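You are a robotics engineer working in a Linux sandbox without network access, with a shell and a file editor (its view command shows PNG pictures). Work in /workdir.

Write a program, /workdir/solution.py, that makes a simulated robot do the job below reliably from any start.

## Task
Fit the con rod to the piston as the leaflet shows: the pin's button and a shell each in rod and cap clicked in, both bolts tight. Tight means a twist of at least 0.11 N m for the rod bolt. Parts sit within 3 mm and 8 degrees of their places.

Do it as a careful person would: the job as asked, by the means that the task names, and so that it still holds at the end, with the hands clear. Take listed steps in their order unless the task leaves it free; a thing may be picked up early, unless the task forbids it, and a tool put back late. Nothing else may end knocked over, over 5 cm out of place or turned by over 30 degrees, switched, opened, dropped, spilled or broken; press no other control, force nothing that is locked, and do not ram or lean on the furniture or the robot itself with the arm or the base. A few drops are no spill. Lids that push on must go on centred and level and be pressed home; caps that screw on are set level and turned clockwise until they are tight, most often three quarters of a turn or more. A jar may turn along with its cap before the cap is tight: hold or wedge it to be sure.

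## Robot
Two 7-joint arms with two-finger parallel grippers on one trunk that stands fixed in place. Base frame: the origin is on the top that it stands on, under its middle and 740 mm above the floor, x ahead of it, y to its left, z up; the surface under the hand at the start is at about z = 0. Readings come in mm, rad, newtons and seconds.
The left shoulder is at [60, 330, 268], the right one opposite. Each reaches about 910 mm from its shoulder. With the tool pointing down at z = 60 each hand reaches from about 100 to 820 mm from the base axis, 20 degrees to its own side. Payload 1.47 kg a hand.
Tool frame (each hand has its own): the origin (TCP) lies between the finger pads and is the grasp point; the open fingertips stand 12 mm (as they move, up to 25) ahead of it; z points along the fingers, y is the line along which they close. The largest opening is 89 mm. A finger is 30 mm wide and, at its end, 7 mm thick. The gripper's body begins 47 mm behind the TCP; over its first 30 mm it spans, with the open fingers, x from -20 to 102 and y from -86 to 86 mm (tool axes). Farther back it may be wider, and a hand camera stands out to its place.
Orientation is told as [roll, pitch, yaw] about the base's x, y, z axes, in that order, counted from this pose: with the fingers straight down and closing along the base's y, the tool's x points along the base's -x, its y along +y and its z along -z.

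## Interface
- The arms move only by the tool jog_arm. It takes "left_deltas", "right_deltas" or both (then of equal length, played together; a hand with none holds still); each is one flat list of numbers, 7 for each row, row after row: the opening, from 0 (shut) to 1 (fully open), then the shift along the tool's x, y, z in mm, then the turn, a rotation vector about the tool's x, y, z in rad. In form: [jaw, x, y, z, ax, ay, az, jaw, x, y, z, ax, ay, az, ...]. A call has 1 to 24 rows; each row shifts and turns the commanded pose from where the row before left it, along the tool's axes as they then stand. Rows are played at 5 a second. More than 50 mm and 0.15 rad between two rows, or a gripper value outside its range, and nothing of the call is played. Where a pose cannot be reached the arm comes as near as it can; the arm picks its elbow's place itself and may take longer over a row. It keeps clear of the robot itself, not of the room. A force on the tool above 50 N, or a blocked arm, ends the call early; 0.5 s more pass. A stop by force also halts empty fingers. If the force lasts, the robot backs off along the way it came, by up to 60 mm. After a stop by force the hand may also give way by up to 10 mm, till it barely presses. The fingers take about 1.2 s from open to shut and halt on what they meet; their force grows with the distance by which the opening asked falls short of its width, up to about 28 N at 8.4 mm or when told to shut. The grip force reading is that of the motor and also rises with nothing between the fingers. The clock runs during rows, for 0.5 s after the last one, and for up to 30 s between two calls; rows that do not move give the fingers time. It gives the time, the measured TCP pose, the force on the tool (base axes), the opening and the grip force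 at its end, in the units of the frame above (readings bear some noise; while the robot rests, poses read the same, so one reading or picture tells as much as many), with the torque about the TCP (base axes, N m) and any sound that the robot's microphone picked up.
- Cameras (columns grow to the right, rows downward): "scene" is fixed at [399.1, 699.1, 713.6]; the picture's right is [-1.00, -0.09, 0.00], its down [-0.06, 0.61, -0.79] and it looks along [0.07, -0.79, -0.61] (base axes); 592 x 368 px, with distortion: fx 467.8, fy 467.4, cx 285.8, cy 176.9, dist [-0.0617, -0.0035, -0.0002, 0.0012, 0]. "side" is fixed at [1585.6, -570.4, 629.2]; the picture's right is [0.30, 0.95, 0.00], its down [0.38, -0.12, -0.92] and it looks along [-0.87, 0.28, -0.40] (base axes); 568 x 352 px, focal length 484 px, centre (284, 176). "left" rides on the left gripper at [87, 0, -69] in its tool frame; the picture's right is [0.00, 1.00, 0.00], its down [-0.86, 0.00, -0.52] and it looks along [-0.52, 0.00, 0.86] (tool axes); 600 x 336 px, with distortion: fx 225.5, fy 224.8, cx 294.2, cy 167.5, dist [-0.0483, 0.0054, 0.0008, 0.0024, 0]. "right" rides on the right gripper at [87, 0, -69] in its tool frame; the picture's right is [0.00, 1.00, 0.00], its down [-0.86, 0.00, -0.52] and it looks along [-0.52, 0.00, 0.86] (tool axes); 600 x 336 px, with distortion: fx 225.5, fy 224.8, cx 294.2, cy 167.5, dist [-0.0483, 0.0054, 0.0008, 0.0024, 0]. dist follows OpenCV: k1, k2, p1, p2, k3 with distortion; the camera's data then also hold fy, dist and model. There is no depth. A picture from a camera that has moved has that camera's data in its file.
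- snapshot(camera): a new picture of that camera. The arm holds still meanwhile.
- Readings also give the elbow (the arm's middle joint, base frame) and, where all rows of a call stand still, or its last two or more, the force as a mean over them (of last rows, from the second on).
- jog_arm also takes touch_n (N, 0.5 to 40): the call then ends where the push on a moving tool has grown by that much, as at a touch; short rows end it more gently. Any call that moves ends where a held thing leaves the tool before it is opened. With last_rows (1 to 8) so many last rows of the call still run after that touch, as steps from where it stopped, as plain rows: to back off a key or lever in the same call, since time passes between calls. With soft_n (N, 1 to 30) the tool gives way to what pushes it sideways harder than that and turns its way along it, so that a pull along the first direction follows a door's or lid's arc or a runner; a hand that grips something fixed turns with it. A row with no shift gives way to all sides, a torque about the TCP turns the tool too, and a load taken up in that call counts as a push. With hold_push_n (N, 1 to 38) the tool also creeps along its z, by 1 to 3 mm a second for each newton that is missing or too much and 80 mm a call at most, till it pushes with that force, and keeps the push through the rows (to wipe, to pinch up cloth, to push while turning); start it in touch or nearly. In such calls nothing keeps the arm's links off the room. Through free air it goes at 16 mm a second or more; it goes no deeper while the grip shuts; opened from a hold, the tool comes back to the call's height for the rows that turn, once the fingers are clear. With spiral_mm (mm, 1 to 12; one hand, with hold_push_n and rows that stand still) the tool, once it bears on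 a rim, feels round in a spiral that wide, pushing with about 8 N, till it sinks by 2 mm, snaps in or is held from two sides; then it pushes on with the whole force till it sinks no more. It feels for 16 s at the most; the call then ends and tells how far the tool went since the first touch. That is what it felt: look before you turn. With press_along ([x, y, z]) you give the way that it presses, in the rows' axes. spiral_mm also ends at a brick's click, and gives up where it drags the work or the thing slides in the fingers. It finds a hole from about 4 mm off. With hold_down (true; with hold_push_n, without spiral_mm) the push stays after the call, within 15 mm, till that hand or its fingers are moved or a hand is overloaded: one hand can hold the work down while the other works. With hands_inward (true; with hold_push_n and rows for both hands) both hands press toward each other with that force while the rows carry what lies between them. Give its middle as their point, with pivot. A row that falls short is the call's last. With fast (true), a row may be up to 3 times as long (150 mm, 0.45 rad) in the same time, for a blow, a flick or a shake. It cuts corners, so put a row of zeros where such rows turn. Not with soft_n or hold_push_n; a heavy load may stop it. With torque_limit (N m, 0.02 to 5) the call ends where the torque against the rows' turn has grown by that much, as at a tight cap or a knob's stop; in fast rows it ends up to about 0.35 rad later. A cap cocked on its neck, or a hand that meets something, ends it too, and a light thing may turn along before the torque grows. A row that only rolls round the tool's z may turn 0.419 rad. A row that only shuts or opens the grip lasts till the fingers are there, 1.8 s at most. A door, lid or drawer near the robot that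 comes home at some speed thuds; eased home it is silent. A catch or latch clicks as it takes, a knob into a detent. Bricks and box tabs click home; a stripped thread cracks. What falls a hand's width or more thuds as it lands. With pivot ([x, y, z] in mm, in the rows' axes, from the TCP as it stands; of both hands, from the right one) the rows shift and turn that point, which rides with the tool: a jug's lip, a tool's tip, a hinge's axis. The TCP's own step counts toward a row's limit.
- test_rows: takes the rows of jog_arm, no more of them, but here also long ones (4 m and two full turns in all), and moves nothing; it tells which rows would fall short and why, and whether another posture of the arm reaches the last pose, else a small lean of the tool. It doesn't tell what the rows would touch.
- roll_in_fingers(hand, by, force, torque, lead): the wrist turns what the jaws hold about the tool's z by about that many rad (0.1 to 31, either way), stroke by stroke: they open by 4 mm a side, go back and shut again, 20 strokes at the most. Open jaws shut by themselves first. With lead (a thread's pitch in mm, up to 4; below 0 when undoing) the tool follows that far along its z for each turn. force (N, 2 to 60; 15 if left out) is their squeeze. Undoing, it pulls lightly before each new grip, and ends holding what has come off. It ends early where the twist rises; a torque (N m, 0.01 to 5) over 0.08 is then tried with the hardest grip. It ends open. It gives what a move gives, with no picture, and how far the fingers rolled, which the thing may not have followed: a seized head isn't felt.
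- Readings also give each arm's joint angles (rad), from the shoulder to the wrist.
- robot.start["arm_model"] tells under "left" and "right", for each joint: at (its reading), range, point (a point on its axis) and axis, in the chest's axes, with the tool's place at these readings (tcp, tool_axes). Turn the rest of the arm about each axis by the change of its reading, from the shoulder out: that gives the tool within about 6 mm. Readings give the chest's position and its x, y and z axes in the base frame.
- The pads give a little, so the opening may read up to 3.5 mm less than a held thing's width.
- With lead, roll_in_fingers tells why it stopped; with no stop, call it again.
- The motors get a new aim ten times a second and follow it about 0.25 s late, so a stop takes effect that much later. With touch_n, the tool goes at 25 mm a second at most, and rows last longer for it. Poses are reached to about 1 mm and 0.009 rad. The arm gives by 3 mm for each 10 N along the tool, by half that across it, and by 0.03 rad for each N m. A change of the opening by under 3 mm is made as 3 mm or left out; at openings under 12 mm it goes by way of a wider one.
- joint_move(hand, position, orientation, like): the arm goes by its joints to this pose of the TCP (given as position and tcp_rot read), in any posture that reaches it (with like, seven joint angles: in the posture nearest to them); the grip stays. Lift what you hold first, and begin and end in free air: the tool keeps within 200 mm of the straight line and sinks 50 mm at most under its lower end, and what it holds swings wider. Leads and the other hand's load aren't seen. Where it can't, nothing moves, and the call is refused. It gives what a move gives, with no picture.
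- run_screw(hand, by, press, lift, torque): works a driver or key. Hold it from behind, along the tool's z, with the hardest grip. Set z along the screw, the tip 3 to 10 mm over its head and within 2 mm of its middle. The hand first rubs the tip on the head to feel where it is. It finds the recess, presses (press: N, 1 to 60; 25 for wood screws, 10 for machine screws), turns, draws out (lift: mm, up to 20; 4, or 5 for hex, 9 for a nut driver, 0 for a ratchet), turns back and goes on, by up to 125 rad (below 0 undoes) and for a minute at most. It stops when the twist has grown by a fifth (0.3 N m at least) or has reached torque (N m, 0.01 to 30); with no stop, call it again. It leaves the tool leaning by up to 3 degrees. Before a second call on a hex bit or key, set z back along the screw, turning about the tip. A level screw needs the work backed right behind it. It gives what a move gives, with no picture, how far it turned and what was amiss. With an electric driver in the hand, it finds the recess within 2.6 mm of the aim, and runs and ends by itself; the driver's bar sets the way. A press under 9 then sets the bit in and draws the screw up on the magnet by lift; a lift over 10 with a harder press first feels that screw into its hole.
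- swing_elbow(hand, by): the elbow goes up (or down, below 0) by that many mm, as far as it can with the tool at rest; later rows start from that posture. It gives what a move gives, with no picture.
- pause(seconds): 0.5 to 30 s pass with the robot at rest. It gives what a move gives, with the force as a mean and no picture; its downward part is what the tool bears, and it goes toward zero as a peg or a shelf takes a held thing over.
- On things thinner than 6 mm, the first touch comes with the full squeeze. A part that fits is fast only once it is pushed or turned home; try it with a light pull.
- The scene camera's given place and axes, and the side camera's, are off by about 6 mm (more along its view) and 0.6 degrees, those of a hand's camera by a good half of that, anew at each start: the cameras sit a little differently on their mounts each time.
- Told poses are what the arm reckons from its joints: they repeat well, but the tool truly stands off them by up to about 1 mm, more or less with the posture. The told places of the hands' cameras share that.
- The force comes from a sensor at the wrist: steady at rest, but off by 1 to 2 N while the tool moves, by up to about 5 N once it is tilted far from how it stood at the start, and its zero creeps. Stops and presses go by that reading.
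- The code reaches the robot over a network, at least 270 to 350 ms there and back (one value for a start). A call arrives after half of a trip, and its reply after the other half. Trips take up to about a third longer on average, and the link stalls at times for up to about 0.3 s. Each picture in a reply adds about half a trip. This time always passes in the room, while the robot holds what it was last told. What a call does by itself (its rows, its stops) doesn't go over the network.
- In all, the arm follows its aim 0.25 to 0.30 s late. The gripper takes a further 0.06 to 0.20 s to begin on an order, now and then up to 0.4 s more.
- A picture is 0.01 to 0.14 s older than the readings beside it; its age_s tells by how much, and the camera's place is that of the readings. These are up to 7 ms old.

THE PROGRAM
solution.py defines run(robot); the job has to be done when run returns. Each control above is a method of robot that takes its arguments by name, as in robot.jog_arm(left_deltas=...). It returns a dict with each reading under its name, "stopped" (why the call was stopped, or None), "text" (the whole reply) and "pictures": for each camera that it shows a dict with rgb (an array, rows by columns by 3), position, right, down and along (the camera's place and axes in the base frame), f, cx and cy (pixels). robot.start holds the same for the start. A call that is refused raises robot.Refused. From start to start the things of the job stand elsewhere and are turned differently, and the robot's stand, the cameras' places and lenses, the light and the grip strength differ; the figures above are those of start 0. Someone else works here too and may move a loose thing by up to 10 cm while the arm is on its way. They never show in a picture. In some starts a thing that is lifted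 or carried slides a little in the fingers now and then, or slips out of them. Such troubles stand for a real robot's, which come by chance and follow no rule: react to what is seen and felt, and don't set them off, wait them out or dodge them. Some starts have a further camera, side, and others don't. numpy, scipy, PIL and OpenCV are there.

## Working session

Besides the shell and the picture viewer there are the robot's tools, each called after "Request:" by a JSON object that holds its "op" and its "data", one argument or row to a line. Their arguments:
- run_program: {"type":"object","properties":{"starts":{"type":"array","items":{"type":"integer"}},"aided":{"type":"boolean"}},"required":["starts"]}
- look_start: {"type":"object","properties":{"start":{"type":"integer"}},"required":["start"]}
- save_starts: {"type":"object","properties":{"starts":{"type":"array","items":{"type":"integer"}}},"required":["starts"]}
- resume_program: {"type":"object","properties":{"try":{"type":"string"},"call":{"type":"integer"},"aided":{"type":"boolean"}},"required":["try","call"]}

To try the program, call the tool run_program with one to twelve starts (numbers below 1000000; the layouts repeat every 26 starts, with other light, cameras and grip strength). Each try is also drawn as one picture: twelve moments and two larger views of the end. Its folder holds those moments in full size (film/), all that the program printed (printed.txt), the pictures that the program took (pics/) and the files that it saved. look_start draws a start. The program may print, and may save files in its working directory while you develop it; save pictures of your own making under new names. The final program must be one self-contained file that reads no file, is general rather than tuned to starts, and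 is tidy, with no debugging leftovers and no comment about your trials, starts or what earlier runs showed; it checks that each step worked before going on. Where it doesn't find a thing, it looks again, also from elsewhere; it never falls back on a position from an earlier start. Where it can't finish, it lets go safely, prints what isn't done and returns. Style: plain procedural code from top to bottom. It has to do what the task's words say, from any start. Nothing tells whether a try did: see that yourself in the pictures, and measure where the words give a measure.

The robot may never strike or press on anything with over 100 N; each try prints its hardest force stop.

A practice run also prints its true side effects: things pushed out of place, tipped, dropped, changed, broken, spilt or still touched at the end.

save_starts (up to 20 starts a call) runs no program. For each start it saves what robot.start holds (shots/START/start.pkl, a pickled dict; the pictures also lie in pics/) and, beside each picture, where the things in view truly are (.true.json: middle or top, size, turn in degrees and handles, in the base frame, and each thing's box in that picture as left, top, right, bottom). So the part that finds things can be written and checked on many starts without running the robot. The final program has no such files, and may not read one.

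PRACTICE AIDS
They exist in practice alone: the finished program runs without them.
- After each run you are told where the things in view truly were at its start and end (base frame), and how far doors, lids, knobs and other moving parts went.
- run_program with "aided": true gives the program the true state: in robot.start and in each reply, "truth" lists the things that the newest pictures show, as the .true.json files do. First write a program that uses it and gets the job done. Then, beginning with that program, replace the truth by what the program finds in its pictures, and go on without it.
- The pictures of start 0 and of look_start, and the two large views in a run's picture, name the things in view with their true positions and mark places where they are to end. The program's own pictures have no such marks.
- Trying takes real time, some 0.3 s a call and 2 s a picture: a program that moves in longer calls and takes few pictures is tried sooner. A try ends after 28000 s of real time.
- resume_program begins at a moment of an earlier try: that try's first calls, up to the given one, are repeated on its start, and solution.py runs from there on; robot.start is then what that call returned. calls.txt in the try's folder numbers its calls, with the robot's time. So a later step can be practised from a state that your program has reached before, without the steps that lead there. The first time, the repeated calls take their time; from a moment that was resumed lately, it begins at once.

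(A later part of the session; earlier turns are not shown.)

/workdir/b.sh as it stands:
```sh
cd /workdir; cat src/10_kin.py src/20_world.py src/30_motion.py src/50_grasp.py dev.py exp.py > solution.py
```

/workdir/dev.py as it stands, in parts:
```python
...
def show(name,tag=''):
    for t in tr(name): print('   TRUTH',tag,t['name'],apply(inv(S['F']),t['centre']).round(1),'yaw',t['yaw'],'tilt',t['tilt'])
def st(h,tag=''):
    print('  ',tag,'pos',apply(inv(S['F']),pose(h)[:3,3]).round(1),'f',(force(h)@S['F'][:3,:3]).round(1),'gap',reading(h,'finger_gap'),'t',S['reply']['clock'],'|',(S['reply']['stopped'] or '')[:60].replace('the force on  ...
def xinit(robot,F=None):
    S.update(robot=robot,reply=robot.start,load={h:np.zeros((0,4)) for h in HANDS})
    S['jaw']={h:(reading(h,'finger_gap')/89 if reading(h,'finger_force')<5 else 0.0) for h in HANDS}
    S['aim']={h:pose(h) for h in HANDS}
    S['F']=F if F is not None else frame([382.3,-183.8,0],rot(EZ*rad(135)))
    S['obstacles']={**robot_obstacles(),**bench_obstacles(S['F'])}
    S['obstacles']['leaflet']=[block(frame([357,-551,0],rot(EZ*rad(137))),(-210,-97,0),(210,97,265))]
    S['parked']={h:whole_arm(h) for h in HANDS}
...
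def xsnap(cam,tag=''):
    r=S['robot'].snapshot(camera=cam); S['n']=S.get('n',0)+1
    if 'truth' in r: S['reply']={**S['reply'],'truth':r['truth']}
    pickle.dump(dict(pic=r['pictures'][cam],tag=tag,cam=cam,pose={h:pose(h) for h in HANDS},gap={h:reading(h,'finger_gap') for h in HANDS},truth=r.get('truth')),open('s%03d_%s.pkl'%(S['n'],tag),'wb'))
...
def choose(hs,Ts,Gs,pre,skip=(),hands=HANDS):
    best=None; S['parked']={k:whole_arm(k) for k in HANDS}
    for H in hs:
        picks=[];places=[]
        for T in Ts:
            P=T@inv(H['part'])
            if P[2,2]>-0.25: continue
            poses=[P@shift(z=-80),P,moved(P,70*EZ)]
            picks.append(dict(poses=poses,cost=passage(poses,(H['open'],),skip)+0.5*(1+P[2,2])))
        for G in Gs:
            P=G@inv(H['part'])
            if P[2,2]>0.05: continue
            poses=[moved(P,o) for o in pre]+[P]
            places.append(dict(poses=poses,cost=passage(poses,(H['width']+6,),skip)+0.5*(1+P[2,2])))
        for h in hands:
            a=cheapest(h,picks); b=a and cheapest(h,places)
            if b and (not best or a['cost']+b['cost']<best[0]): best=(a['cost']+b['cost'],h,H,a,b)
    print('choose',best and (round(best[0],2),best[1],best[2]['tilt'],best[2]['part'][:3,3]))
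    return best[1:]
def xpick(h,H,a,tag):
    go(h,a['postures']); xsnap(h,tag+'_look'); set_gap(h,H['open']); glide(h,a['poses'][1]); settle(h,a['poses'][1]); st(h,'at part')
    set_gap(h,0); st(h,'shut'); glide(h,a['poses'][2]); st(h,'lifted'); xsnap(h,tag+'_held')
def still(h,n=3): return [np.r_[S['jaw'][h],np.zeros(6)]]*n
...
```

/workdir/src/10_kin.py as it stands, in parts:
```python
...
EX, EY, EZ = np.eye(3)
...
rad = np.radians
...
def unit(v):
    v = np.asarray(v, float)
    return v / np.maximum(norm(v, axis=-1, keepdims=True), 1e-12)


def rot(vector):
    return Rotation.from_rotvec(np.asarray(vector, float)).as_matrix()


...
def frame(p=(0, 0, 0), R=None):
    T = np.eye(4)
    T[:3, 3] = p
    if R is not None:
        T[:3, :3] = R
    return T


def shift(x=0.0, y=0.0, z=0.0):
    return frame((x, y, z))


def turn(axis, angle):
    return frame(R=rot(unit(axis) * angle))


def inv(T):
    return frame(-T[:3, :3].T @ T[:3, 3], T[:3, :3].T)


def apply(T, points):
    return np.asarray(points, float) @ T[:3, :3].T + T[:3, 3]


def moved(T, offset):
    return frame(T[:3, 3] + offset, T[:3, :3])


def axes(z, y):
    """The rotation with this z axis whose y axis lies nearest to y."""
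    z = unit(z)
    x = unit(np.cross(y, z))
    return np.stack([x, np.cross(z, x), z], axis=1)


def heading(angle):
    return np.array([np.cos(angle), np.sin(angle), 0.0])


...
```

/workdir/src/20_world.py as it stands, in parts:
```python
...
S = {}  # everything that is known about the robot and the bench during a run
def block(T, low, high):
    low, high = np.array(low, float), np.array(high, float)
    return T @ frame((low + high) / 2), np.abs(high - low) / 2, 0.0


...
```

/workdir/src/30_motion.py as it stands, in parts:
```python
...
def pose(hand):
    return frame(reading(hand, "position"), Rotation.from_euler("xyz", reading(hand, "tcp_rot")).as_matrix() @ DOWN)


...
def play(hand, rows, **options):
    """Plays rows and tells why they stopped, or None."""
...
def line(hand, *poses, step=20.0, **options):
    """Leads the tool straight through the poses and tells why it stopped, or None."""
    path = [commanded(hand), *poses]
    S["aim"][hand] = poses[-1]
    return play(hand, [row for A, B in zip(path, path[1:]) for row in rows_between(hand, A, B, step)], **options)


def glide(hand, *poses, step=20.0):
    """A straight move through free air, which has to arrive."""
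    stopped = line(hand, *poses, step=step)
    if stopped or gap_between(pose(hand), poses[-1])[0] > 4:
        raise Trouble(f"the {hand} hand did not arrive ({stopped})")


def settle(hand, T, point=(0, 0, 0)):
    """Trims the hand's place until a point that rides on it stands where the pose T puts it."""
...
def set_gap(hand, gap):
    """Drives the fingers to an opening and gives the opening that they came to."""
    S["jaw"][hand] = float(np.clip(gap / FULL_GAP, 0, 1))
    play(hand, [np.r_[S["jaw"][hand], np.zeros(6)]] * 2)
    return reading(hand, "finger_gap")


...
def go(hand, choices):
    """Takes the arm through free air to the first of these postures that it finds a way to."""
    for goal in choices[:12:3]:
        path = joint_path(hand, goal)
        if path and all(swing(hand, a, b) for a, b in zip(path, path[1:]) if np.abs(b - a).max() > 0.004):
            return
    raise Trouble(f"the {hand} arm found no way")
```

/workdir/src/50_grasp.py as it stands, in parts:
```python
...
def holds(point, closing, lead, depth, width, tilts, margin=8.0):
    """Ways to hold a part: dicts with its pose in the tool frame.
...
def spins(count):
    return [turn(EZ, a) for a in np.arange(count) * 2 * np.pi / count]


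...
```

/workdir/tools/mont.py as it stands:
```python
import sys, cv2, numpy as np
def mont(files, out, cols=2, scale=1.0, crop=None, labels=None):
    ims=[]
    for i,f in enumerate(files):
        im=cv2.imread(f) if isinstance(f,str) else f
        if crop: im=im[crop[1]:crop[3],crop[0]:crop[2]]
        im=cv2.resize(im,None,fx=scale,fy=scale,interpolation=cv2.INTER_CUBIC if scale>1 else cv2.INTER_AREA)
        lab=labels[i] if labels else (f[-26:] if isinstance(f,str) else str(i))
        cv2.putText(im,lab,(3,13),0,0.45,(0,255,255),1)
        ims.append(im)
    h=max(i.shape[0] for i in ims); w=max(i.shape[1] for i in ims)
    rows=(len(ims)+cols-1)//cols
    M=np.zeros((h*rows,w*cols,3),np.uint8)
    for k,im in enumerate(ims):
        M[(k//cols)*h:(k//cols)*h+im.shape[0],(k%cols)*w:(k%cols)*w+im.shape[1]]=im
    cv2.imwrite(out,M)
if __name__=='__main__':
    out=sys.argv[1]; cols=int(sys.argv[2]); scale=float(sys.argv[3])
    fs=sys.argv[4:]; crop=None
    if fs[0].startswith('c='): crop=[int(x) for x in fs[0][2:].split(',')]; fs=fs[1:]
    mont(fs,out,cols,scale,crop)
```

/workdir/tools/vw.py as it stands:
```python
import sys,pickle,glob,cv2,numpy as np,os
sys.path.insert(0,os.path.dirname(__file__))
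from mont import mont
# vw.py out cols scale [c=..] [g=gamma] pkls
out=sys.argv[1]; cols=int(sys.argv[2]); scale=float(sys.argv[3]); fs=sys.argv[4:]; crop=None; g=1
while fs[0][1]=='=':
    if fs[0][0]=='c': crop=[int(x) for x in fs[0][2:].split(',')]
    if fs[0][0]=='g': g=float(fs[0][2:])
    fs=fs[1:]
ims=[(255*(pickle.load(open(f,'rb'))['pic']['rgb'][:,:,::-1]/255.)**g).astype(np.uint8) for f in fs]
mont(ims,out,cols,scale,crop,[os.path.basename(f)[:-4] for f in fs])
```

Request:
{"op": "resume_program", "data": {
  "try": "013_start0",
  "call": 224,
  "aided": true
}}

```text
start 0: the program ran to its end; ended at 478 s after 71 calls; force stops 0; side effects: none; picture: runs/014_start0/film.png
truly, at the start (base frame, mm): con rod middle [558.0, -296.0, 12.0], turned 38.0 degrees; gudgeon pin middle [312.0, 0.0, 26.0], turned 135.0 degrees; rod cap middle [756.0, -351.0, 17.0], turned 142.0 degrees; ring dowel middle [226.0, -247.0, 8.0], turned 140.0 degrees; ring dowel middle [98.0, 160.0, 8.0], turned 62.0 degrees; pin button middle [392.0, -16.0, 10.0], turned -61.0 degrees; copper bearing shell middle [462.0, -362.0, 13.0], turned 91.0 degrees; bright bearing shell middle [493.0, -473.0, 13.0], turned 122.0 degrees; rod bolt middle [286.0, -64.0, 6.0], turned -26.0 degrees; rod bolt middle [485.0, -121.0, 6.0], turned 53.0 degrees; leaflet middle [357.0, -551.0, 133.0], turned 137.0 degrees; slipper piston middle [382.0, -184.0, 45.0], turned 135.0 degrees
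truly, at the end (base frame, mm): con rod middle [382.0, -184.0, 115.0], turned -45.0 degrees; rod cap middle [387.0, -188.0, 221.0], turned 135.0 degrees; ring dowel middle [358.0, -160.0, 196.0], turned -78.0 degrees; pin button middle [404.0, -161.0, 54.0], turned 135.0 degrees; copper bearing shell middle [382.0, -184.0, 181.0], turned 135.0 degrees; bright bearing shell middle [387.0, -188.0, 217.0], turned 135.0 degrees; rod bolt middle [286.0, -64.0, 6.0], turned -26.0 degrees; rod bolt middle [485.0, -121.0, 6.0], turned 53.0 degrees; slipper piston middle [381.0, -184.0, 45.0], turned 135.0 degrees; leaflet middle [357.0, -551.0, 133.0], turned 137.0 degrees
l changed | []
tip 18.624867572708766
   TRUTH  bright bearing shell [-385.3 -148.8   23. ] yaw 143.0 tilt 0
   TRUTH  rod cap [-385.3 -148.8   17. ] yaw 143.0 tilt 0
   press 24 pos [-388.6 -151.2   41.9] f [0.4 1.6 3.7] gap 0.0 t 414.5 | stopped in row 12 (right hand): the force on the tool change | ['heard: snap']
tip 17.624867572708766
   TRUTH  bright bearing shell [-388.1 -151.7   21. ] yaw 143.0 tilt 0
   TRUTH  rod cap [-388.1 -151.7   17. ] yaw 143.0 tilt 0
   TRUTH  bright bearing shell [-388.1 -151.7   21. ] yaw 143.0 tilt 0
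   TRUTH  rod cap [-388.1 -151.7   17. ] yaw 143.0 tilt 0
   at part pos [-357.2 -142.7   42.5] f [-0.8  0.5 -0.1] gap 40.0 t 426.7 |  | []
   shut pos [-357.  -143.    42.9] f [-0.1  0.2  0.8] gap 24.4 t 428.6 |  | []
   lifted pos [-357.3 -142.5  112.1] f [-0.4  0.7 -2.3] gap 23.9 t 430.3 |  | []
   TRUTH  rod cap [-388.8 -146.7   85. ] yaw 143.0 tilt 4
solution.py:502: UserWarning: Gimbal lock detected. Setting third angle to zero since it is not possible to uniquely determine all angles.
  if path and all(swing(hand, a, b) for a, b in zip(path, path[1:]) if np.abs(b - a).max() > 0.004):
   TRUTH  rod cap [  94.8 -192.   374. ] yaw -102.0 tilt 94
    pos [ 114.3 -210.5  379.8] f [ 0.1  0.6 -0.3] gap 43.9 t 446.6 |  | []
    pos [  75.9 -171.4  406. ] f [-1.1  0.4 -2.4] gap 23.9 t 446.6 |  | []
   shut pos [ 114.3 -210.4  379.7] f [ 0.8  1.4 -0.4] gap 23.9 t 449.0 |  | []
    pos [  75.7 -171.5  406. ] f [-1.6 -0.2 -2.2] gap 23.9 t 449.0 |  | []
    pos [ 114.4 -210.4  379.7] f [ 0.1  0.5 -0.4] gap 23.9 t 450.7 |  | []
   open pos [  75.7 -171.5  406. ] f [-1.1  0.6 -0.4] gap 43.7 t 450.7 |  | []
   TRUTH  rod cap [  95.5 -191.3  374. ] yaw -95.0 tilt 94
   TRUTH  rod cap [  95.5 -191.3  374. ] yaw -95.0 tilt 94
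   TRUTH  bright bearing shell [  92.7 -188.4  373. ] yaw -93.0 tilt 94
expect [  93.93 -190.03  379.63]
   TRUTH  rod cap [ -5.6   0.4 228. ] yaw 135.0 tilt 176
    pos [  0.4   0.3 256.3] f [-0.4 -0.1 -0.2] gap 23.9 t 470.1 |  | []
want [  0.    -0.   239.91] 63.49597406387329
   in pos [ -0.3  -0.1 249. ] f [-0.7  0.1  0.1] gap 23.9 t 473.3 | stopped in row 9 (left hand): the force on the tool changed  | []
   TRUTH  rod cap [ -6.3  -0.4 221. ] yaw 135.0 tilt 180
   TRUTH  rod cap [ -6.3  -0.4 221. ] yaw 135.0 tilt 179
   TRUTH  ring dowel [ 34.    0.4 196. ] yaw -78.0 tilt 1
   TRUTH  copper bearing shell [  0.1   0.4 181. ] yaw 135.0 tilt 0
   TRUTH  bright bearing shell [ -6.3  -0.4 217. ] yaw 135.0 tilt 179
```

```bash
cd /workdir; head -22 runs/014_start0/printed.txt; python3 tools/vw.py v/a.png 3 1.0 g=0.75 runs/014_start0/s0{03,06,08,09,10,11,12,13,14,15,16,17}*.pkl
```

```text
choose (np.float64(0.92), 'right', 0, array([ 0.  ,  0.  , 27.46]))
   at part pos [-282.3  126.5   27.4] f [-0.7  0.6  0.2] gap 38.4 t 378.3 |  | []
   shut pos [-282.4  126.6   27.4] f [-0.8  0.8  0.3] gap 22.1 t 380.2 |  | []
   lifted pos [-282.7  126.4   96.9] f [-0.9  0.8 -0.3] gap 22.1 t 381.9 |  | []
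   TRUTH  bright bearing shell [-283.5  126.9   83. ] yaw 122.0 tilt 0
   TRUTH  bright bearing shell [-382.5 -146.    56. ] yaw 142.0 tilt 0
   TRUTH  rod cap [-382.5 -146.    17. ] yaw 142.0 tilt 0
    pos [-382.9 -146.    71.6] f [-0.6  0.6 -0.3] gap 22.1 t 393.9 |  | []
want [-382.47 -146.02   36.46] 15.515610456466675
   in pos [-382.9 -146.4   39.2] f [-0.8  0.7  0.5] gap 22.1 t 398.1 | stopped in row 13 (right hand): the force on the tool change | []
   TRUTH  bright bearing shell [-383.2 -146.7   24. ] yaw 142.0 tilt 0
   TRUTH  bright bearing shell [-383.2 -146.7   23. ] yaw 142.0 tilt 0
   touch pos [-383.  -146.4   43.2] f [-0.8  0.2  0.6] gap 0.0 t 406.3 | stopped in row 9 (right hand): the force on the tool changed | []
   press 12 pos [-383.5 -146.7   43.2] f [-1.  -0.3  1.4] gap 0.0 t 408.4 | stopped in row 6 (right hand): the force on the tool changed | []
tip 18.92486757270877
   TRUTH  bright bearing shell [-383.9 -147.4   23. ] yaw 142.0 tilt 0
   TRUTH  rod cap [-383.9 -147.4   17. ] yaw 142.0 tilt 0
   press 18 pos [-385.2 -148.1   42.9] f [-0.6  0.6  2.5] gap 0.0 t 411.2 | stopped in row 9 (right hand): the force on the tool changed | []
tip 18.624867572708766
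   TRUTH  bright bearing shell [-385.3 -148.8   23. ] yaw 143.0 tilt 0
   TRUTH  rod cap [-385.3 -148.8   17. ] yaw 143.0 tilt 0
   press 24 pos [-388.6 -151.2   41.9] f [0.4 1.6 3.7] gap 0.0 t 414.5 | stopped in row 12 (right hand): the force on the tool change | ['heard: snap']Traceback (most recent call last):
  File "/workdir/tools/vw.py", line 10, in <module>
    ims=[(255*(pickle.load(open(f,'rb'))['pic']['rgb'][:,:,::-1]/255.)**g).astype(np.uint8) for f in fs]
                           ~~~~^^^^^^^^
FileNotFoundError: [Errno 2] No such file or directory: 'runs/014_start0/s017*.pkl'
```

View /workdir/v/a.png

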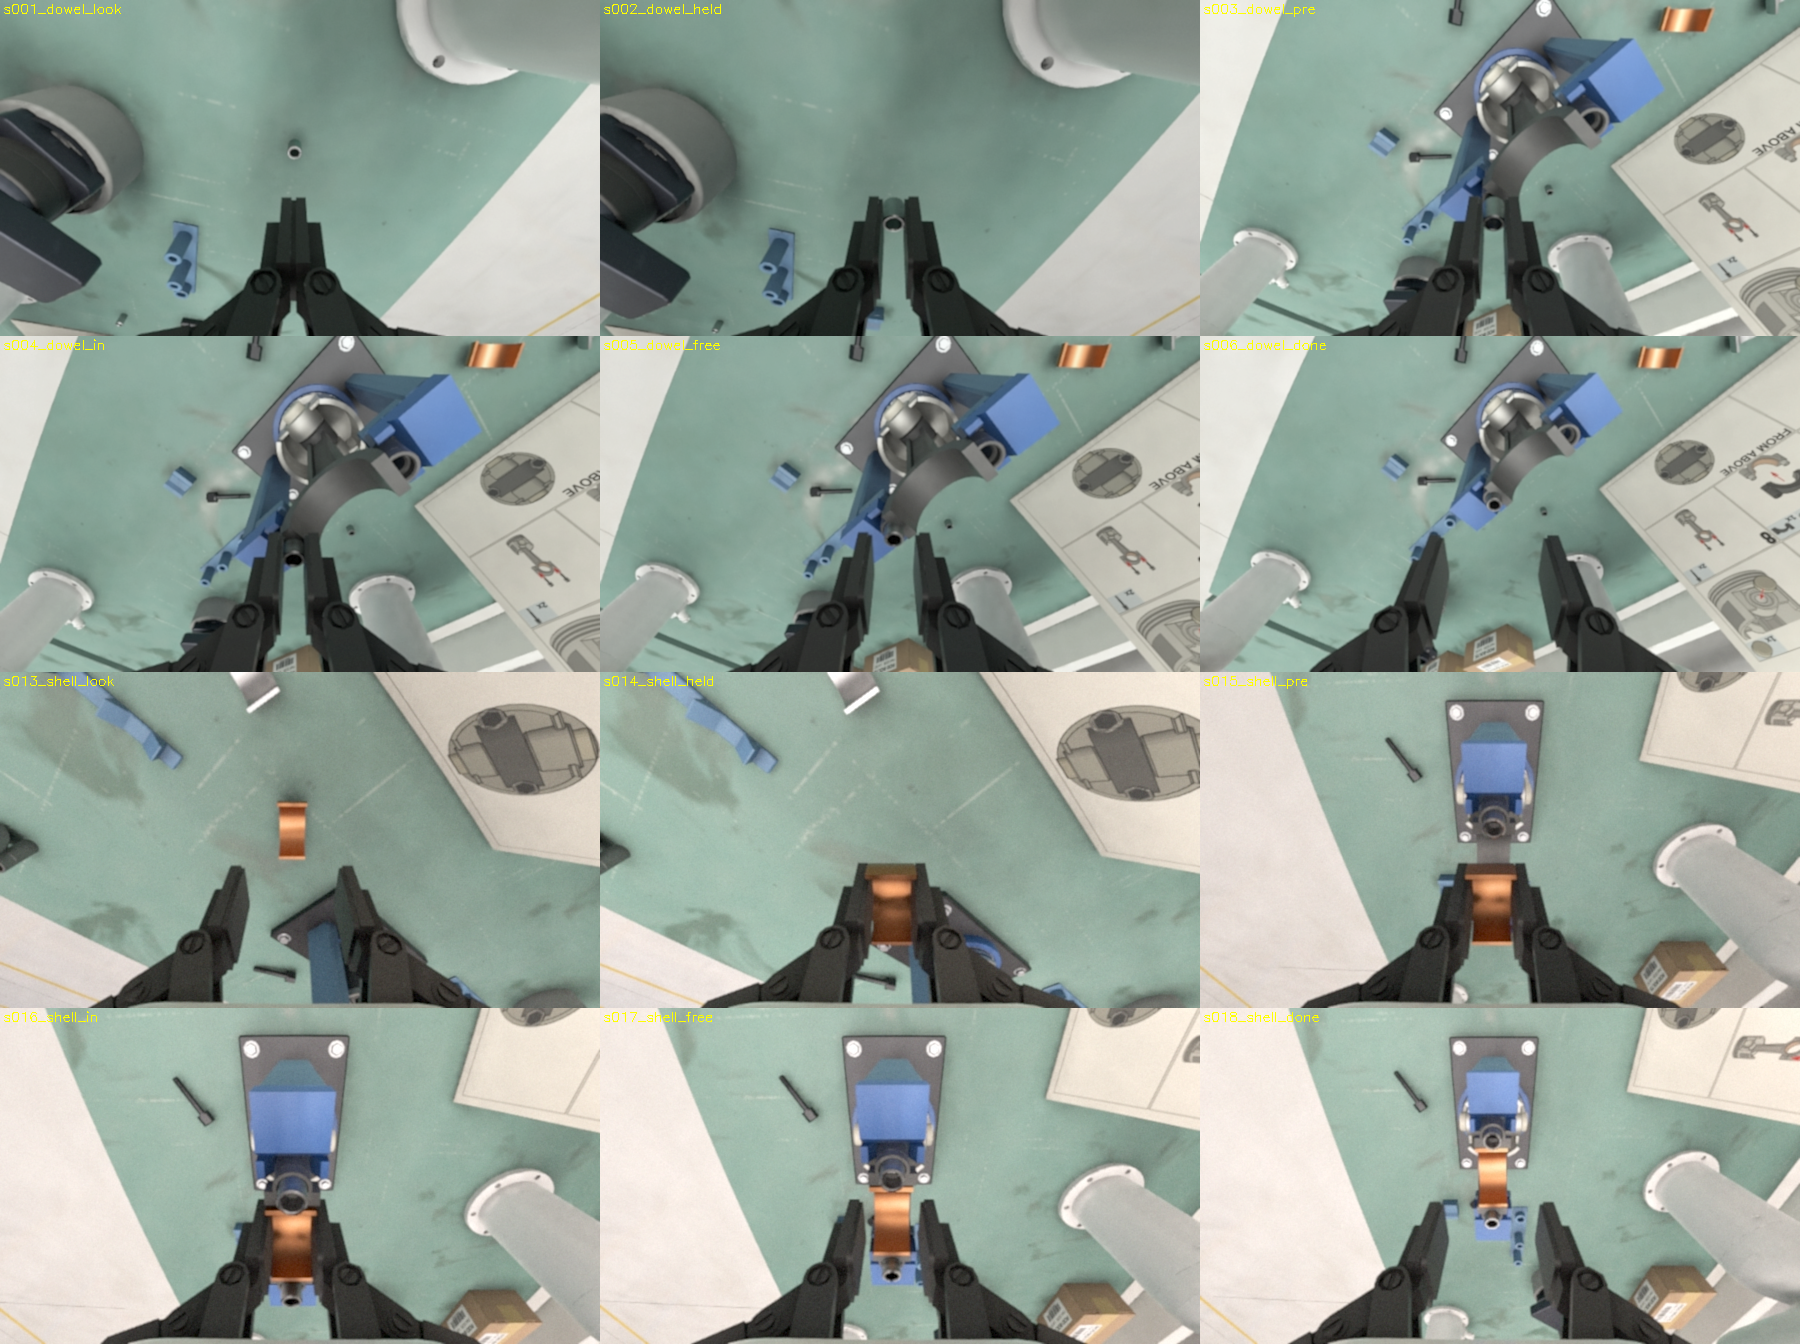

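```bash
cd /workdir; python3 tools/vw.py v/a.png 3 1.0 g=0.75 runs/014_start0/s0{03,06,08,09,10,11,12,13,14,15,16,07}*.pkl; tail -24 runs/014_start0/calls.txt
```

```text
271 443.6 s snapshot
272 445.5 s jog_arm
273 446.6 s jog_arm
274 446.9 s snapshot
275 449.0 s jog_arm
276 450.7 s jog_arm
277 452.6 s jog_arm
278 453.0 s snapshot
279 453.5 s snapshot
280 456.5 s joint_move
281 458.5 s joint_move
282 460.6 s joint_move
283 462.7 s joint_move
284 464.7 s joint_move
285 466.2 s joint_move
286 467.7 s jog_arm
287 469.0 s jog_arm
288 470.1 s jog_arm
289 470.4 s snapshot
290 473.3 s jog_arm
291 473.7 s snapshot
292 475.5 s jog_arm
293 477.2 s jog_arm
294 477.6 s snapshot
```

View /workdir/v/a.png

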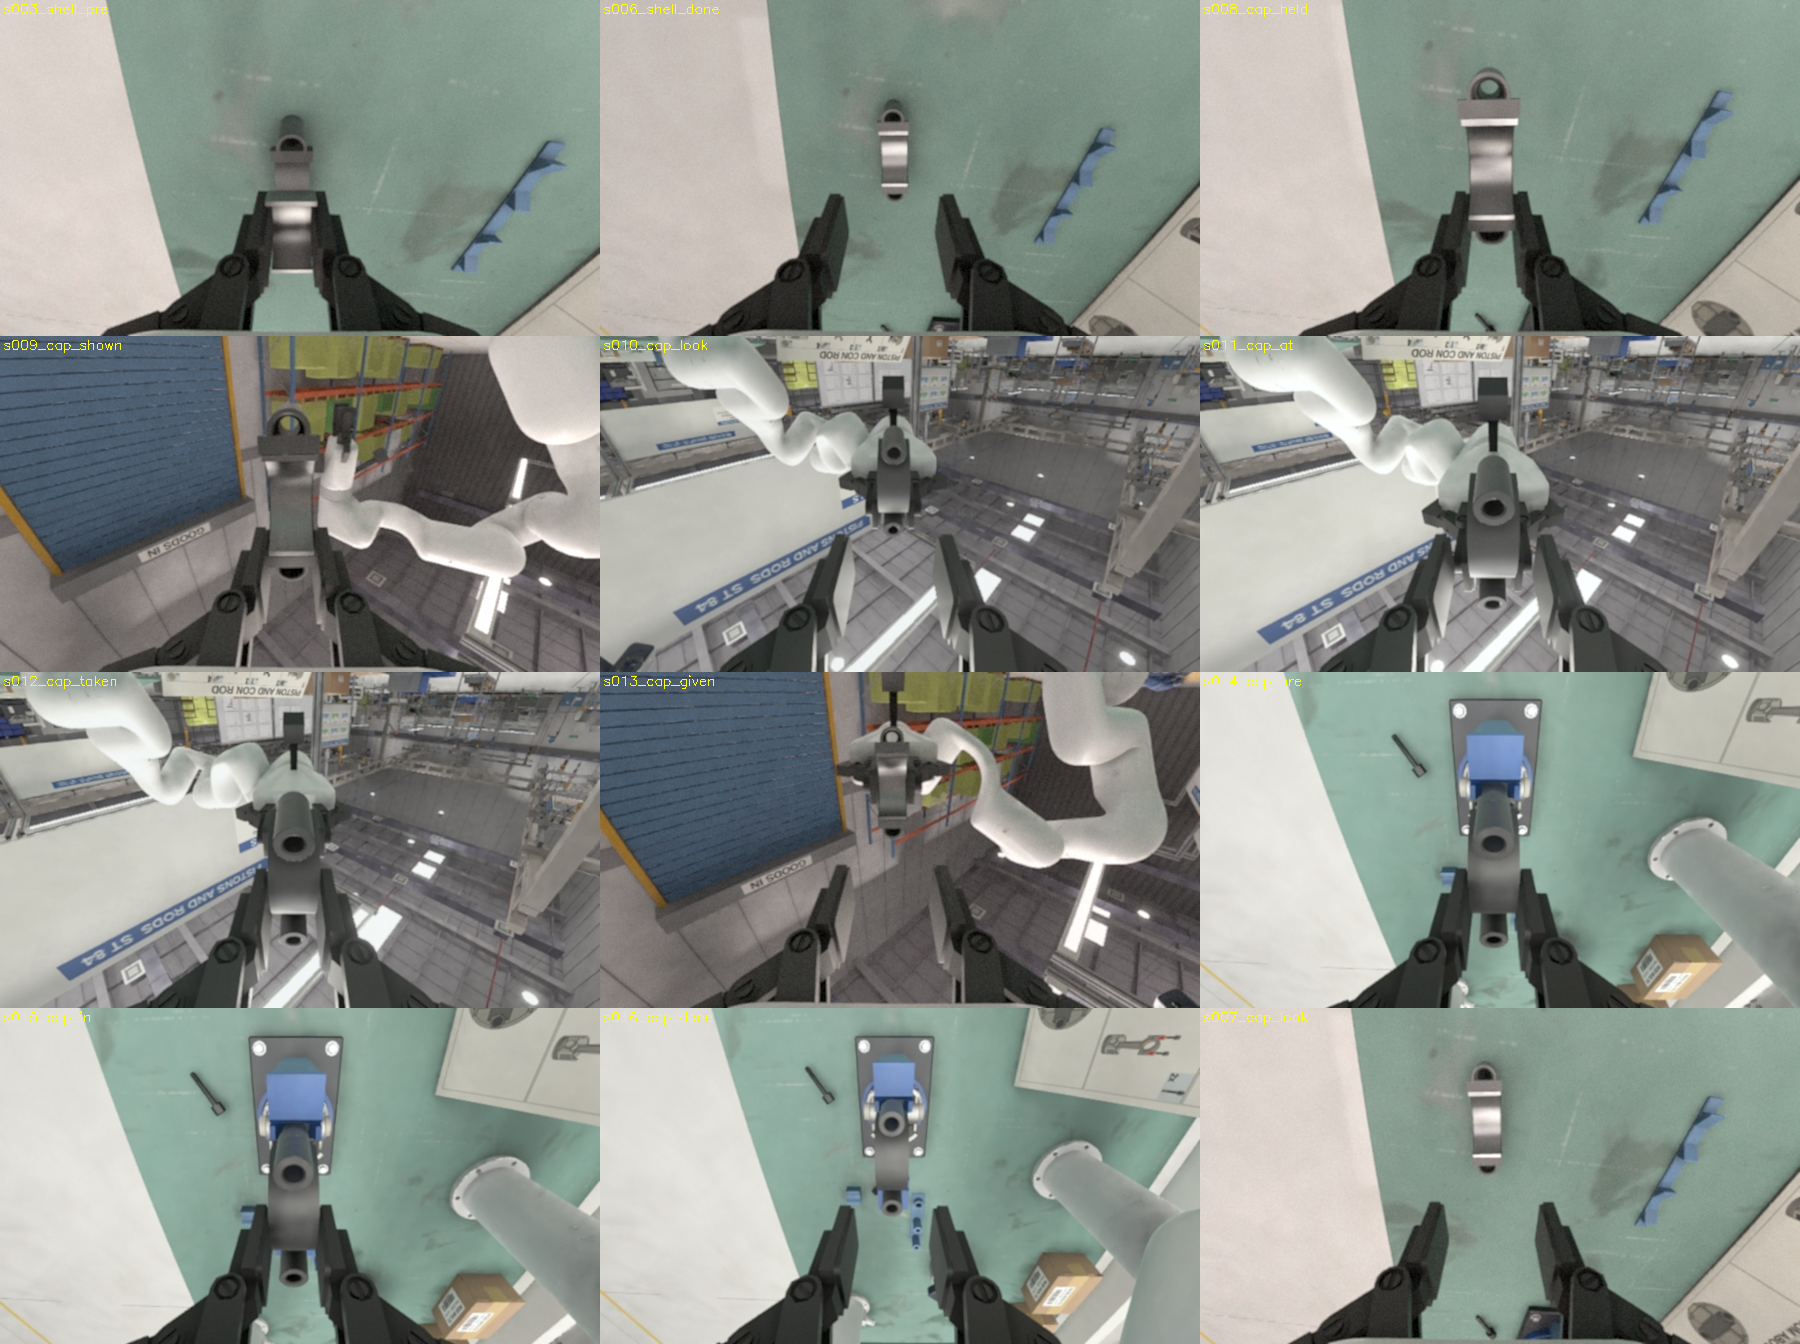

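```bash
cd /workdir
cat > exp.py <<'E'
def run(robot):
    xinit(robot); F=S['F']; U,V=F[:3,0],F[:3,1]; t0=time.time()
    G=F@shift(z=194)
    S['obstacles']['rod']=[block(G,(-16,-12,-158),(16,12,-25)),block(G,(-43,-12,-33),(43,12,34))]
    S['obstacles']['leaflet']=[block(frame([357,-551,0],rot(EZ*rad(137))),(-210,-60,0),(210,97,265))]
    h='left'
    line(h,moved(pose(h),3.5*U+1.5*V)); xsnap(h,'cap_pre'); show('cap')
    line(h,moved(pose(h),-25*EZ),step=2,touch_n=4); st(h,'touch');  xsnap(h,'cap_t'); show('cap')
    play(h,still(h,6),hold_push_n=12,spiral_mm=4); st(h,'spiral'); xsnap(h,'cap_in'); show('cap'); show('dowel')
    set_gap(h,40); st(h,'open'); p=pose(h); line(h,moved(p,60*EZ)); st(h,'up 60'); xsnap(h,'cap_done'); show('cap'); show('dowel'); show('shell')
    for c,az,s in (((485,-121,6),170,-1),):
        d=heading(rad(az)); z=unit(d*np.cos(rad(5))+EZ*np.sin(rad(5)))
        T=frame(np.array(c)+z*(31-14),axes(z,EZ))
        hs=holds((0,0,14),EX,-EZ,13,15,(45,))+holds((0,0,14),EX,-EZ,13,15,(-45,))
        hs=[H for H in hs if H['part'][0,2]<0]
        h,H,a,b=choose(hs,[T,T@turn(EZ,np.pi)],[G@shift(34*s,0,34+10)@r for r in spins(12)],[90*EZ,48*EZ],hands=(h,))
        print(a['poses'][1],b['poses'][2])
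        xpick(h,H,a,'bolt'); show('bolt'); print('expect',apply(inv(F)@pose(h)@H['part'],(0,0,-17)))
        go(h,b['postures']); glide(h,b['poses'][1]); settle(h,b['poses'][1]); xsnap(h,'bolt_pre'); show('bolt'); st(h)
        print('want',apply(inv(F),b['poses'][2][:3,3]),time.time()-t0)
        line(h,moved(b['poses'][2],-8*EZ),step=3,touch_n=4); st(h,'in'); xsnap(h,'bolt_in'); show('bolt')
E
sh b.sh;  python3 tools/dry.py 0 2>&1 | tail -18
```

```text
   touch pos [  32.9 -233.   277.8] f [0. 0. 0.] gap 88.8 t 0 |  | ['']
   spiral pos [  32.9 -233.   277.8] f [0. 0. 0.] gap 88.8 t 0 |  | ['']
   open pos [  32.9 -233.   277.8] f [0. 0. 0.] gap 40.0 t 0 |  | ['']
   up 60 pos [  33.  -232.8  337.7] f [0. 0. 0.] gap 40.0 t 0 |  | ['']
choose None
Traceback (most recent call last):
  File "/workdir/tools/dry.py", line 24, in <module>
    g['run'](Fake(int(sys.argv[1])))
    ~~~~~~~~^^^^^^^^^^^^^^^^^^^^^^^^
  File "/workdir/solution.py", line 631, in run
    h,H,a,b=choose(hs,[T,T@turn(EZ,np.pi)],[G@shift(34*s,0,34+10)@r for r in spins(12)],[90*EZ,48*EZ],hands=(h,))
            ~~~~~~^^^^^^^^^^^^^^^^^^^^^^^^^^^^^^^^^^^^^^^^^^^^^^^^^^^^^^^^^^^^^^^^^^^^^^^^^^^^^^^^^^^^^^^^^^^^^^^
  File "/workdir/solution.py", line 607, in choose
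    return best[1:]
           ~~~~^^^^
TypeError: 'NoneType' object is not subscriptable
```

```bash
cd /workdir; python3 - <<'E'
s=open('exp.py').read()
s=s.replace("hs=holds((0,0,14),EX,-EZ,13,15,(45,))+holds((0,0,14),EX,-EZ,13,15,(-45,))","hs=holds((0,0,7),EX,-EY,6,15,(45,-45))")
s=s.replace("hs=[H for H in hs if H['part'][0,2]<0]","hs=[H for H in hs if H['part'][0,2]<0 and H['part'][2,2]<0]")
s=s.replace("[T,T@turn(EZ,np.pi)],[G@shift(34*s,0,34+10)","[T],[G@shift(34*s,0,34+16)").replace("[90*EZ,48*EZ]","[90*EZ,40*EZ]")
open('exp.py','w').write(s)
E
sh b.sh;  python3 tools/dry.py 0 2>&1 | tail -18
```

```text
   touch pos [  32.9 -233.   277.8] f [0. 0. 0.] gap 88.8 t 0 |  | ['']
   spiral pos [  32.9 -233.   277.8] f [0. 0. 0.] gap 88.8 t 0 |  | ['']
   open pos [  32.9 -233.   277.8] f [0. 0. 0.] gap 40.0 t 0 |  | ['']
   up 60 pos [  33.  -232.8  337.7] f [0. 0. 0.] gap 40.0 t 0 |  | ['']
choose None
Traceback (most recent call last):
  File "/workdir/tools/dry.py", line 24, in <module>
    g['run'](Fake(int(sys.argv[1])))
    ~~~~~~~~^^^^^^^^^^^^^^^^^^^^^^^^
  File "/workdir/solution.py", line 631, in run
    h,H,a,b=choose(hs,[T],[G@shift(34*s,0,34+16)@r for r in spins(12)],[90*EZ,40*EZ],hands=(h,))
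            ~~~~~~^^^^^^^^^^^^^^^^^^^^^^^^^^^^^^^^^^^^^^^^^^^^^^^^^^^^^^^^^^^^^^^^^^^^^^^^^^^^^^
  File "/workdir/solution.py", line 607, in choose
    return best[1:]
           ~~~~^^^^
TypeError: 'NoneType' object is not subscriptable
```

```bash
cd /workdir; sed -i 's/6,15,(45,-45))/6,15,(45,-45,30,-30,15,-15))/; s/hs=\[H for H in hs if H\[.part.\]\[0,2\]<0 and /hs=[H for H in hs if /' exp.py; sh b.sh;  python3 tools/dry.py 0 2>&1 | tail -18
```

```text
   touch pos [  32.9 -233.   277.8] f [0. 0. 0.] gap 88.8 t 0 |  | ['']
   spiral pos [  32.9 -233.   277.8] f [0. 0. 0.] gap 88.8 t 0 |  | ['']
   open pos [  32.9 -233.   277.8] f [0. 0. 0.] gap 40.0 t 0 |  | ['']
   up 60 pos [  33.  -232.8  337.7] f [0. 0. 0.] gap 40.0 t 0 |  | ['']
choose None
Traceback (most recent call last):
  File "/workdir/tools/dry.py", line 24, in <module>
    g['run'](Fake(int(sys.argv[1])))
    ~~~~~~~~^^^^^^^^^^^^^^^^^^^^^^^^
  File "/workdir/solution.py", line 631, in run
    h,H,a,b=choose(hs,[T],[G@shift(34*s,0,34+16)@r for r in spins(12)],[90*EZ,40*EZ],hands=(h,))
            ~~~~~~^^^^^^^^^^^^^^^^^^^^^^^^^^^^^^^^^^^^^^^^^^^^^^^^^^^^^^^^^^^^^^^^^^^^^^^^^^^^^^
  File "/workdir/solution.py", line 607, in choose
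    return best[1:]
           ~~~~^^^^
TypeError: 'NoneType' object is not subscriptable
```

```bash
cd /workdir; cp dev.py /tmp/dev.bak; sed -i "s/        for h in hands:/        print(H['tilt'],[round(p['cost'],1) for p in picks],[round(p['cost'],1) for p in places])\n        for h in hands:/" dev.py; sh b.sh;  python3 tools/dry.py 0 2>&1 | tail -22 | head -14; cp /tmp/dev.bak dev.py
```

```text
   touch pos [  32.9 -233.   277.8] f [0. 0. 0.] gap 88.8 t 0 |  | ['']
   spiral pos [  32.9 -233.   277.8] f [0. 0. 0.] gap 88.8 t 0 |  | ['']
   open pos [  32.9 -233.   277.8] f [0. 0. 0.] gap 40.0 t 0 |  | ['']
   up 60 pos [  33.  -232.8  337.7] f [0. 0. 0.] gap 40.0 t 0 |  | ['']
45 [np.float64(inf)] [np.float64(0.5), np.float64(0.1), np.float64(0.1), np.float64(0.2), np.float64(0.1), np.float64(0.1), np.float64(0.5), np.float64(0.6), np.float64(0.6), np.float64(0.5), np.float64(0.6), np.float64(0.6)]
45 [np.float64(inf)] [np.float64(0.5), np.float64(0.1), np.float64(0.1), np.float64(0.2), np.float64(0.1), np.float64(0.1), np.float64(0.5), np.float64(0.6), np.float64(0.6), np.float64(0.5), np.float64(0.6), np.float64(0.6)]
30 [np.float64(inf)] [np.float64(inf), np.float64(inf), np.float64(1.0), np.float64(inf), np.float64(1.0), np.float64(inf), np.float64(inf), np.float64(inf), np.float64(inf), np.float64(inf), np.float64(inf), np.float64(inf)]
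30 [np.float64(inf)] [np.float64(inf), np.float64(inf), np.float64(1.0), np.float64(inf), np.float64(1.0), np.float64(inf), np.float64(inf), np.float64(inf), np.float64(inf), np.float64(inf), np.float64(inf), np.float64(inf)]
15 [np.float64(0.0)] [np.float64(inf), np.float64(inf), np.float64(inf), np.float64(inf), np.float64(inf), np.float64(inf), np.float64(inf), np.float64(inf), np.float64(inf), np.float64(inf), np.float64(inf), np.float64(inf)]
15 [np.float64(2.0)] [np.float64(inf), np.float64(inf), np.float64(inf), np.float64(inf), np.float64(inf), np.float64(inf), np.float64(inf), np.float64(inf), np.float64(inf), np.float64(inf), np.float64(inf), np.float64(inf)]
choose None
Traceback (most recent call last):
  File "/workdir/tools/dry.py", line 24, in <module>
    g['run'](Fake(int(sys.argv[1])))
```

```bash
cd /workdir; sed -i 's/0,34+16)/0,34+22)/; s/\[90\*EZ,40\*EZ\]/[90*EZ,34*EZ]/' exp.py; sh b.sh;  python3 tools/dry.py 0 2>&1 | tail -18
```

```text
   spiral pos [  32.9 -233.   277.8] f [0. 0. 0.] gap 88.8 t 0 |  | ['']
   open pos [  32.9 -233.   277.8] f [0. 0. 0.] gap 40.0 t 0 |  | ['']
   up 60 pos [  33.  -232.8  337.7] f [0. 0. 0.] gap 40.0 t 0 |  | ['']
choose (np.float64(0.92), 'left', 15, array([-2.04,  0.  , 21.78]))
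[[   0.97   -0.17    0.17  466.58]
 [  -0.17   -0.98   -0.03 -117.75]
 [   0.17    0.     -0.98   29.28]
 [   0.      0.      0.      1.  ]] [[   0.18    0.71   -0.68  421.59]
 [   0.18   -0.71   -0.68 -192.59]
 [  -0.97    0.     -0.26  253.66]
 [   0.      0.      0.      1.  ]]
   at part pos [ -12.9 -106.3   29.3] f [0. 0. 0.] gap 31.0 t 0 |  | ['']
   shut pos [ -12.9 -106.3   29.3] f [0. 0. 0.] gap 12 t 0 |  | ['']
   lifted pos [ -12.9 -106.3   99.3] f [0. 0. 0.] gap 12 t 0 |  | ['']
expect [ -28.21 -117.03   76.  ]
    pos [-34.  -21.6 287.7] f [0. 0. 0.] gap 12 t 0 |  | ['']
want [-34.   -21.56 253.66] 0.31269240379333496
   in pos [-34.  -21.6 245.7] f [0. 0. 0.] gap 12 t 0 |  | ['']
```

Request:
{"op": "resume_program", "data": {
  "try": "014_start0",
  "call": 289,
  "aided": true
}}

```text
start 0: the program ran to its end; ended at 516 s after 24 calls; force stops 0; side effects: pr bolt1 is still touched; picture: runs/015_start0/film.png
truly, at the start (base frame, mm): con rod middle [558.0, -296.0, 12.0], turned 38.0 degrees; gudgeon pin middle [312.0, 0.0, 26.0], turned 135.0 degrees; rod cap middle [756.0, -351.0, 17.0], turned 142.0 degrees; ring dowel middle [226.0, -247.0, 8.0], turned 140.0 degrees; ring dowel middle [98.0, 160.0, 8.0], turned 62.0 degrees; pin button middle [392.0, -16.0, 10.0], turned -61.0 degrees; copper bearing shell middle [462.0, -362.0, 13.0], turned 91.0 degrees; bright bearing shell middle [493.0, -473.0, 13.0], turned 122.0 degrees; rod bolt middle [286.0, -64.0, 6.0], turned -26.0 degrees; rod bolt middle [485.0, -121.0, 6.0], turned 53.0 degrees; leaflet middle [357.0, -551.0, 133.0], turned 137.0 degrees; slipper piston middle [382.0, -184.0, 45.0], turned 135.0 degrees
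truly, at the end (base frame, mm): con rod middle [382.0, -184.0, 115.0], turned -45.0 degrees; rod cap middle [381.0, -183.0, 211.0], turned 135.0 degrees; pin button middle [404.0, -161.0, 54.0], turned 135.0 degrees; copper bearing shell middle [382.0, -184.0, 181.0], turned 135.0 degrees; bright bearing shell middle [381.0, -183.0, 207.0], turned 135.0 degrees; rod bolt middle [286.0, -64.0, 6.0], turned -26.0 degrees; rod bolt middle [407.0, -208.0, 259.0], turned 56.0 degrees; slipper piston middle [382.0, -184.0, 45.0], turned 135.0 degrees; leaflet middle [357.0, -551.0, 133.0], turned 137.0 degrees
   TRUTH  rod cap [ -2.8   1.8 229. ] yaw 135.0 tilt 176
   touch pos [  3.7   1.7 250.6] f [-0.6 -0.  -0.1] gap 23.9 t 471.7 | stopped in row 7 (left hand): the force on the tool changed  | []
   TRUTH  rod cap [ -3.5   1.1 223. ] yaw 135.0 tilt 177
   spiral pos [  8.8  -0.4 239.3] f [-0.2  0.5  0.7] gap 23.9 t 485.9 | stopped in row 6 (left hand): it sank and bears again, or is | ['the left tool went since the first touch: [-2.5, 5.2, -10.6]']
   TRUTH  rod cap [  2.2  -0.4 212. ] yaw 135.0 tilt 178
   TRUTH  ring dowel [-33.2  -0.4 196. ] yaw -46.0 tilt 11
   TRUTH  ring dowel [ 35.4   0.4 196. ] yaw -81.0 tilt 9
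   open pos [  8.8  -0.6 239.3] f [-0.3  0.1  0. ] gap 39.6 t 488.1 |  | []
   up 60 pos [  8.8  -0.4 298.8] f [-0.1 -0.  -0.1] gap 39.6 t 490.6 |  | []
   TRUTH  rod cap [  1.5   0.4 211. ] yaw 135.0 tilt 180
   TRUTH  ring dowel [-33.2  -0.4 196. ] yaw -45.0 tilt 6
   TRUTH  ring dowel [ 34.7  -0.4 196. ] yaw -82.0 tilt 7
   TRUTH  copper bearing shell [  0.1   0.4 181. ] yaw 135.0 tilt 0
   TRUTH  bright bearing shell [  1.5   0.4 207. ] yaw 135.0 tilt 180
choose (np.float64(1.08), 'left', 15, array([-2.04,  0.  , 21.78]))
[[   0.97   -0.17    0.17  466.58]
 [  -0.17   -0.98   -0.03 -117.75]
 [   0.17    0.     -0.98   29.28]
 [   0.      0.      0.      1.  ]] [[   0.18    0.71   -0.68  421.59]
 [   0.18   -0.71   -0.68 -192.59]
 [  -0.97    0.     -0.26  253.66]
 [   0.      0.      0.      1.  ]]
   at part pos [ -13.1 -106.4   29.1] f [-0.2  0.2 -0.1] gap 30.8 t 501.2 |  | []
   shut pos [ -12.8 -106.4   29.2] f [-0.1  0.1 -0.1] gap 16.1 t 503.1 |  | []
   lifted pos [ -12.  -106.1   98.4] f [-0.3 -0.  -0.6] gap 16.1 t 504.8 |  | []
   TRUTH  rod bolt [152.8 -16.6   6. ] yaw -26.0 tilt 85
   TRUTH  rod bolt [ -28.2 -117.    76. ] yaw 53.0 tilt 85
expect [ -27.4  -116.73   75.13]
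   TRUTH  rod bolt [152.8 -16.6   6. ] yaw -26.0 tilt 85
   TRUTH  rod bolt [-33.9  -1.1 267. ] yaw 56.0 tilt 2
    pos [-33.8 -21.6 287.7] f [-0.   0.3 -0.1] gap 16.1 t 512.9 |  | []
want [-34.   -21.56 253.66] 36.36477732658386
   in pos [-34.4 -21.1 279.6] f [-0.2  0.5  0.9] gap 16.1 t 515.4 | stopped in row 5 (left hand): the force on the tool changed  | []
   TRUTH  rod bolt [152.8 -16.6   6. ] yaw -26.0 tilt 85
   TRUTH  rod bolt [-34.6  -0.4 259. ] yaw 56.0 tilt 2
```

```bash
cd /workdir; head -14 runs/015_start0/printed.txt; python3 tools/vw.py v/a.png 3 1.0 g=0.75 runs/015_start0/s0*.pkl; tail -3 runs/015_start0/calls.txt
```

```text
   TRUTH  rod cap [ -2.8   1.8 229. ] yaw 135.0 tilt 176
   touch pos [  3.7   1.7 250.6] f [-0.6 -0.  -0.1] gap 23.9 t 471.7 | stopped in row 7 (left hand): the force on the tool changed  | []
   TRUTH  rod cap [ -3.5   1.1 223. ] yaw 135.0 tilt 177
   spiral pos [  8.8  -0.4 239.3] f [-0.2  0.5  0.7] gap 23.9 t 485.9 | stopped in row 6 (left hand): it sank and bears again, or is | ['the left tool went since the first touch: [-2.5, 5.2, -10.6]']
   TRUTH  rod cap [  2.2  -0.4 212. ] yaw 135.0 tilt 178
   TRUTH  ring dowel [-33.2  -0.4 196. ] yaw -46.0 tilt 11
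   TRUTH  ring dowel [ 35.4   0.4 196. ] yaw -81.0 tilt 9
   open pos [  8.8  -0.6 239.3] f [-0.3  0.1  0. ] gap 39.6 t 488.1 |  | []
   up 60 pos [  8.8  -0.4 298.8] f [-0.1 -0.  -0.1] gap 39.6 t 490.6 |  | []
   TRUTH  rod cap [  1.5   0.4 211. ] yaw 135.0 tilt 180
   TRUTH  ring dowel [-33.2  -0.4 196. ] yaw -45.0 tilt 6
   TRUTH  ring dowel [ 34.7  -0.4 196. ] yaw -82.0 tilt 7
   TRUTH  copper bearing shell [  0.1   0.4 181. ] yaw 135.0 tilt 0
   TRUTH  bright bearing shell [  1.5   0.4 207. ] yaw 135.0 tilt 180
311 513.3 s snapshot
312 515.4 s jog_arm
313 515.8 s snapshot
```

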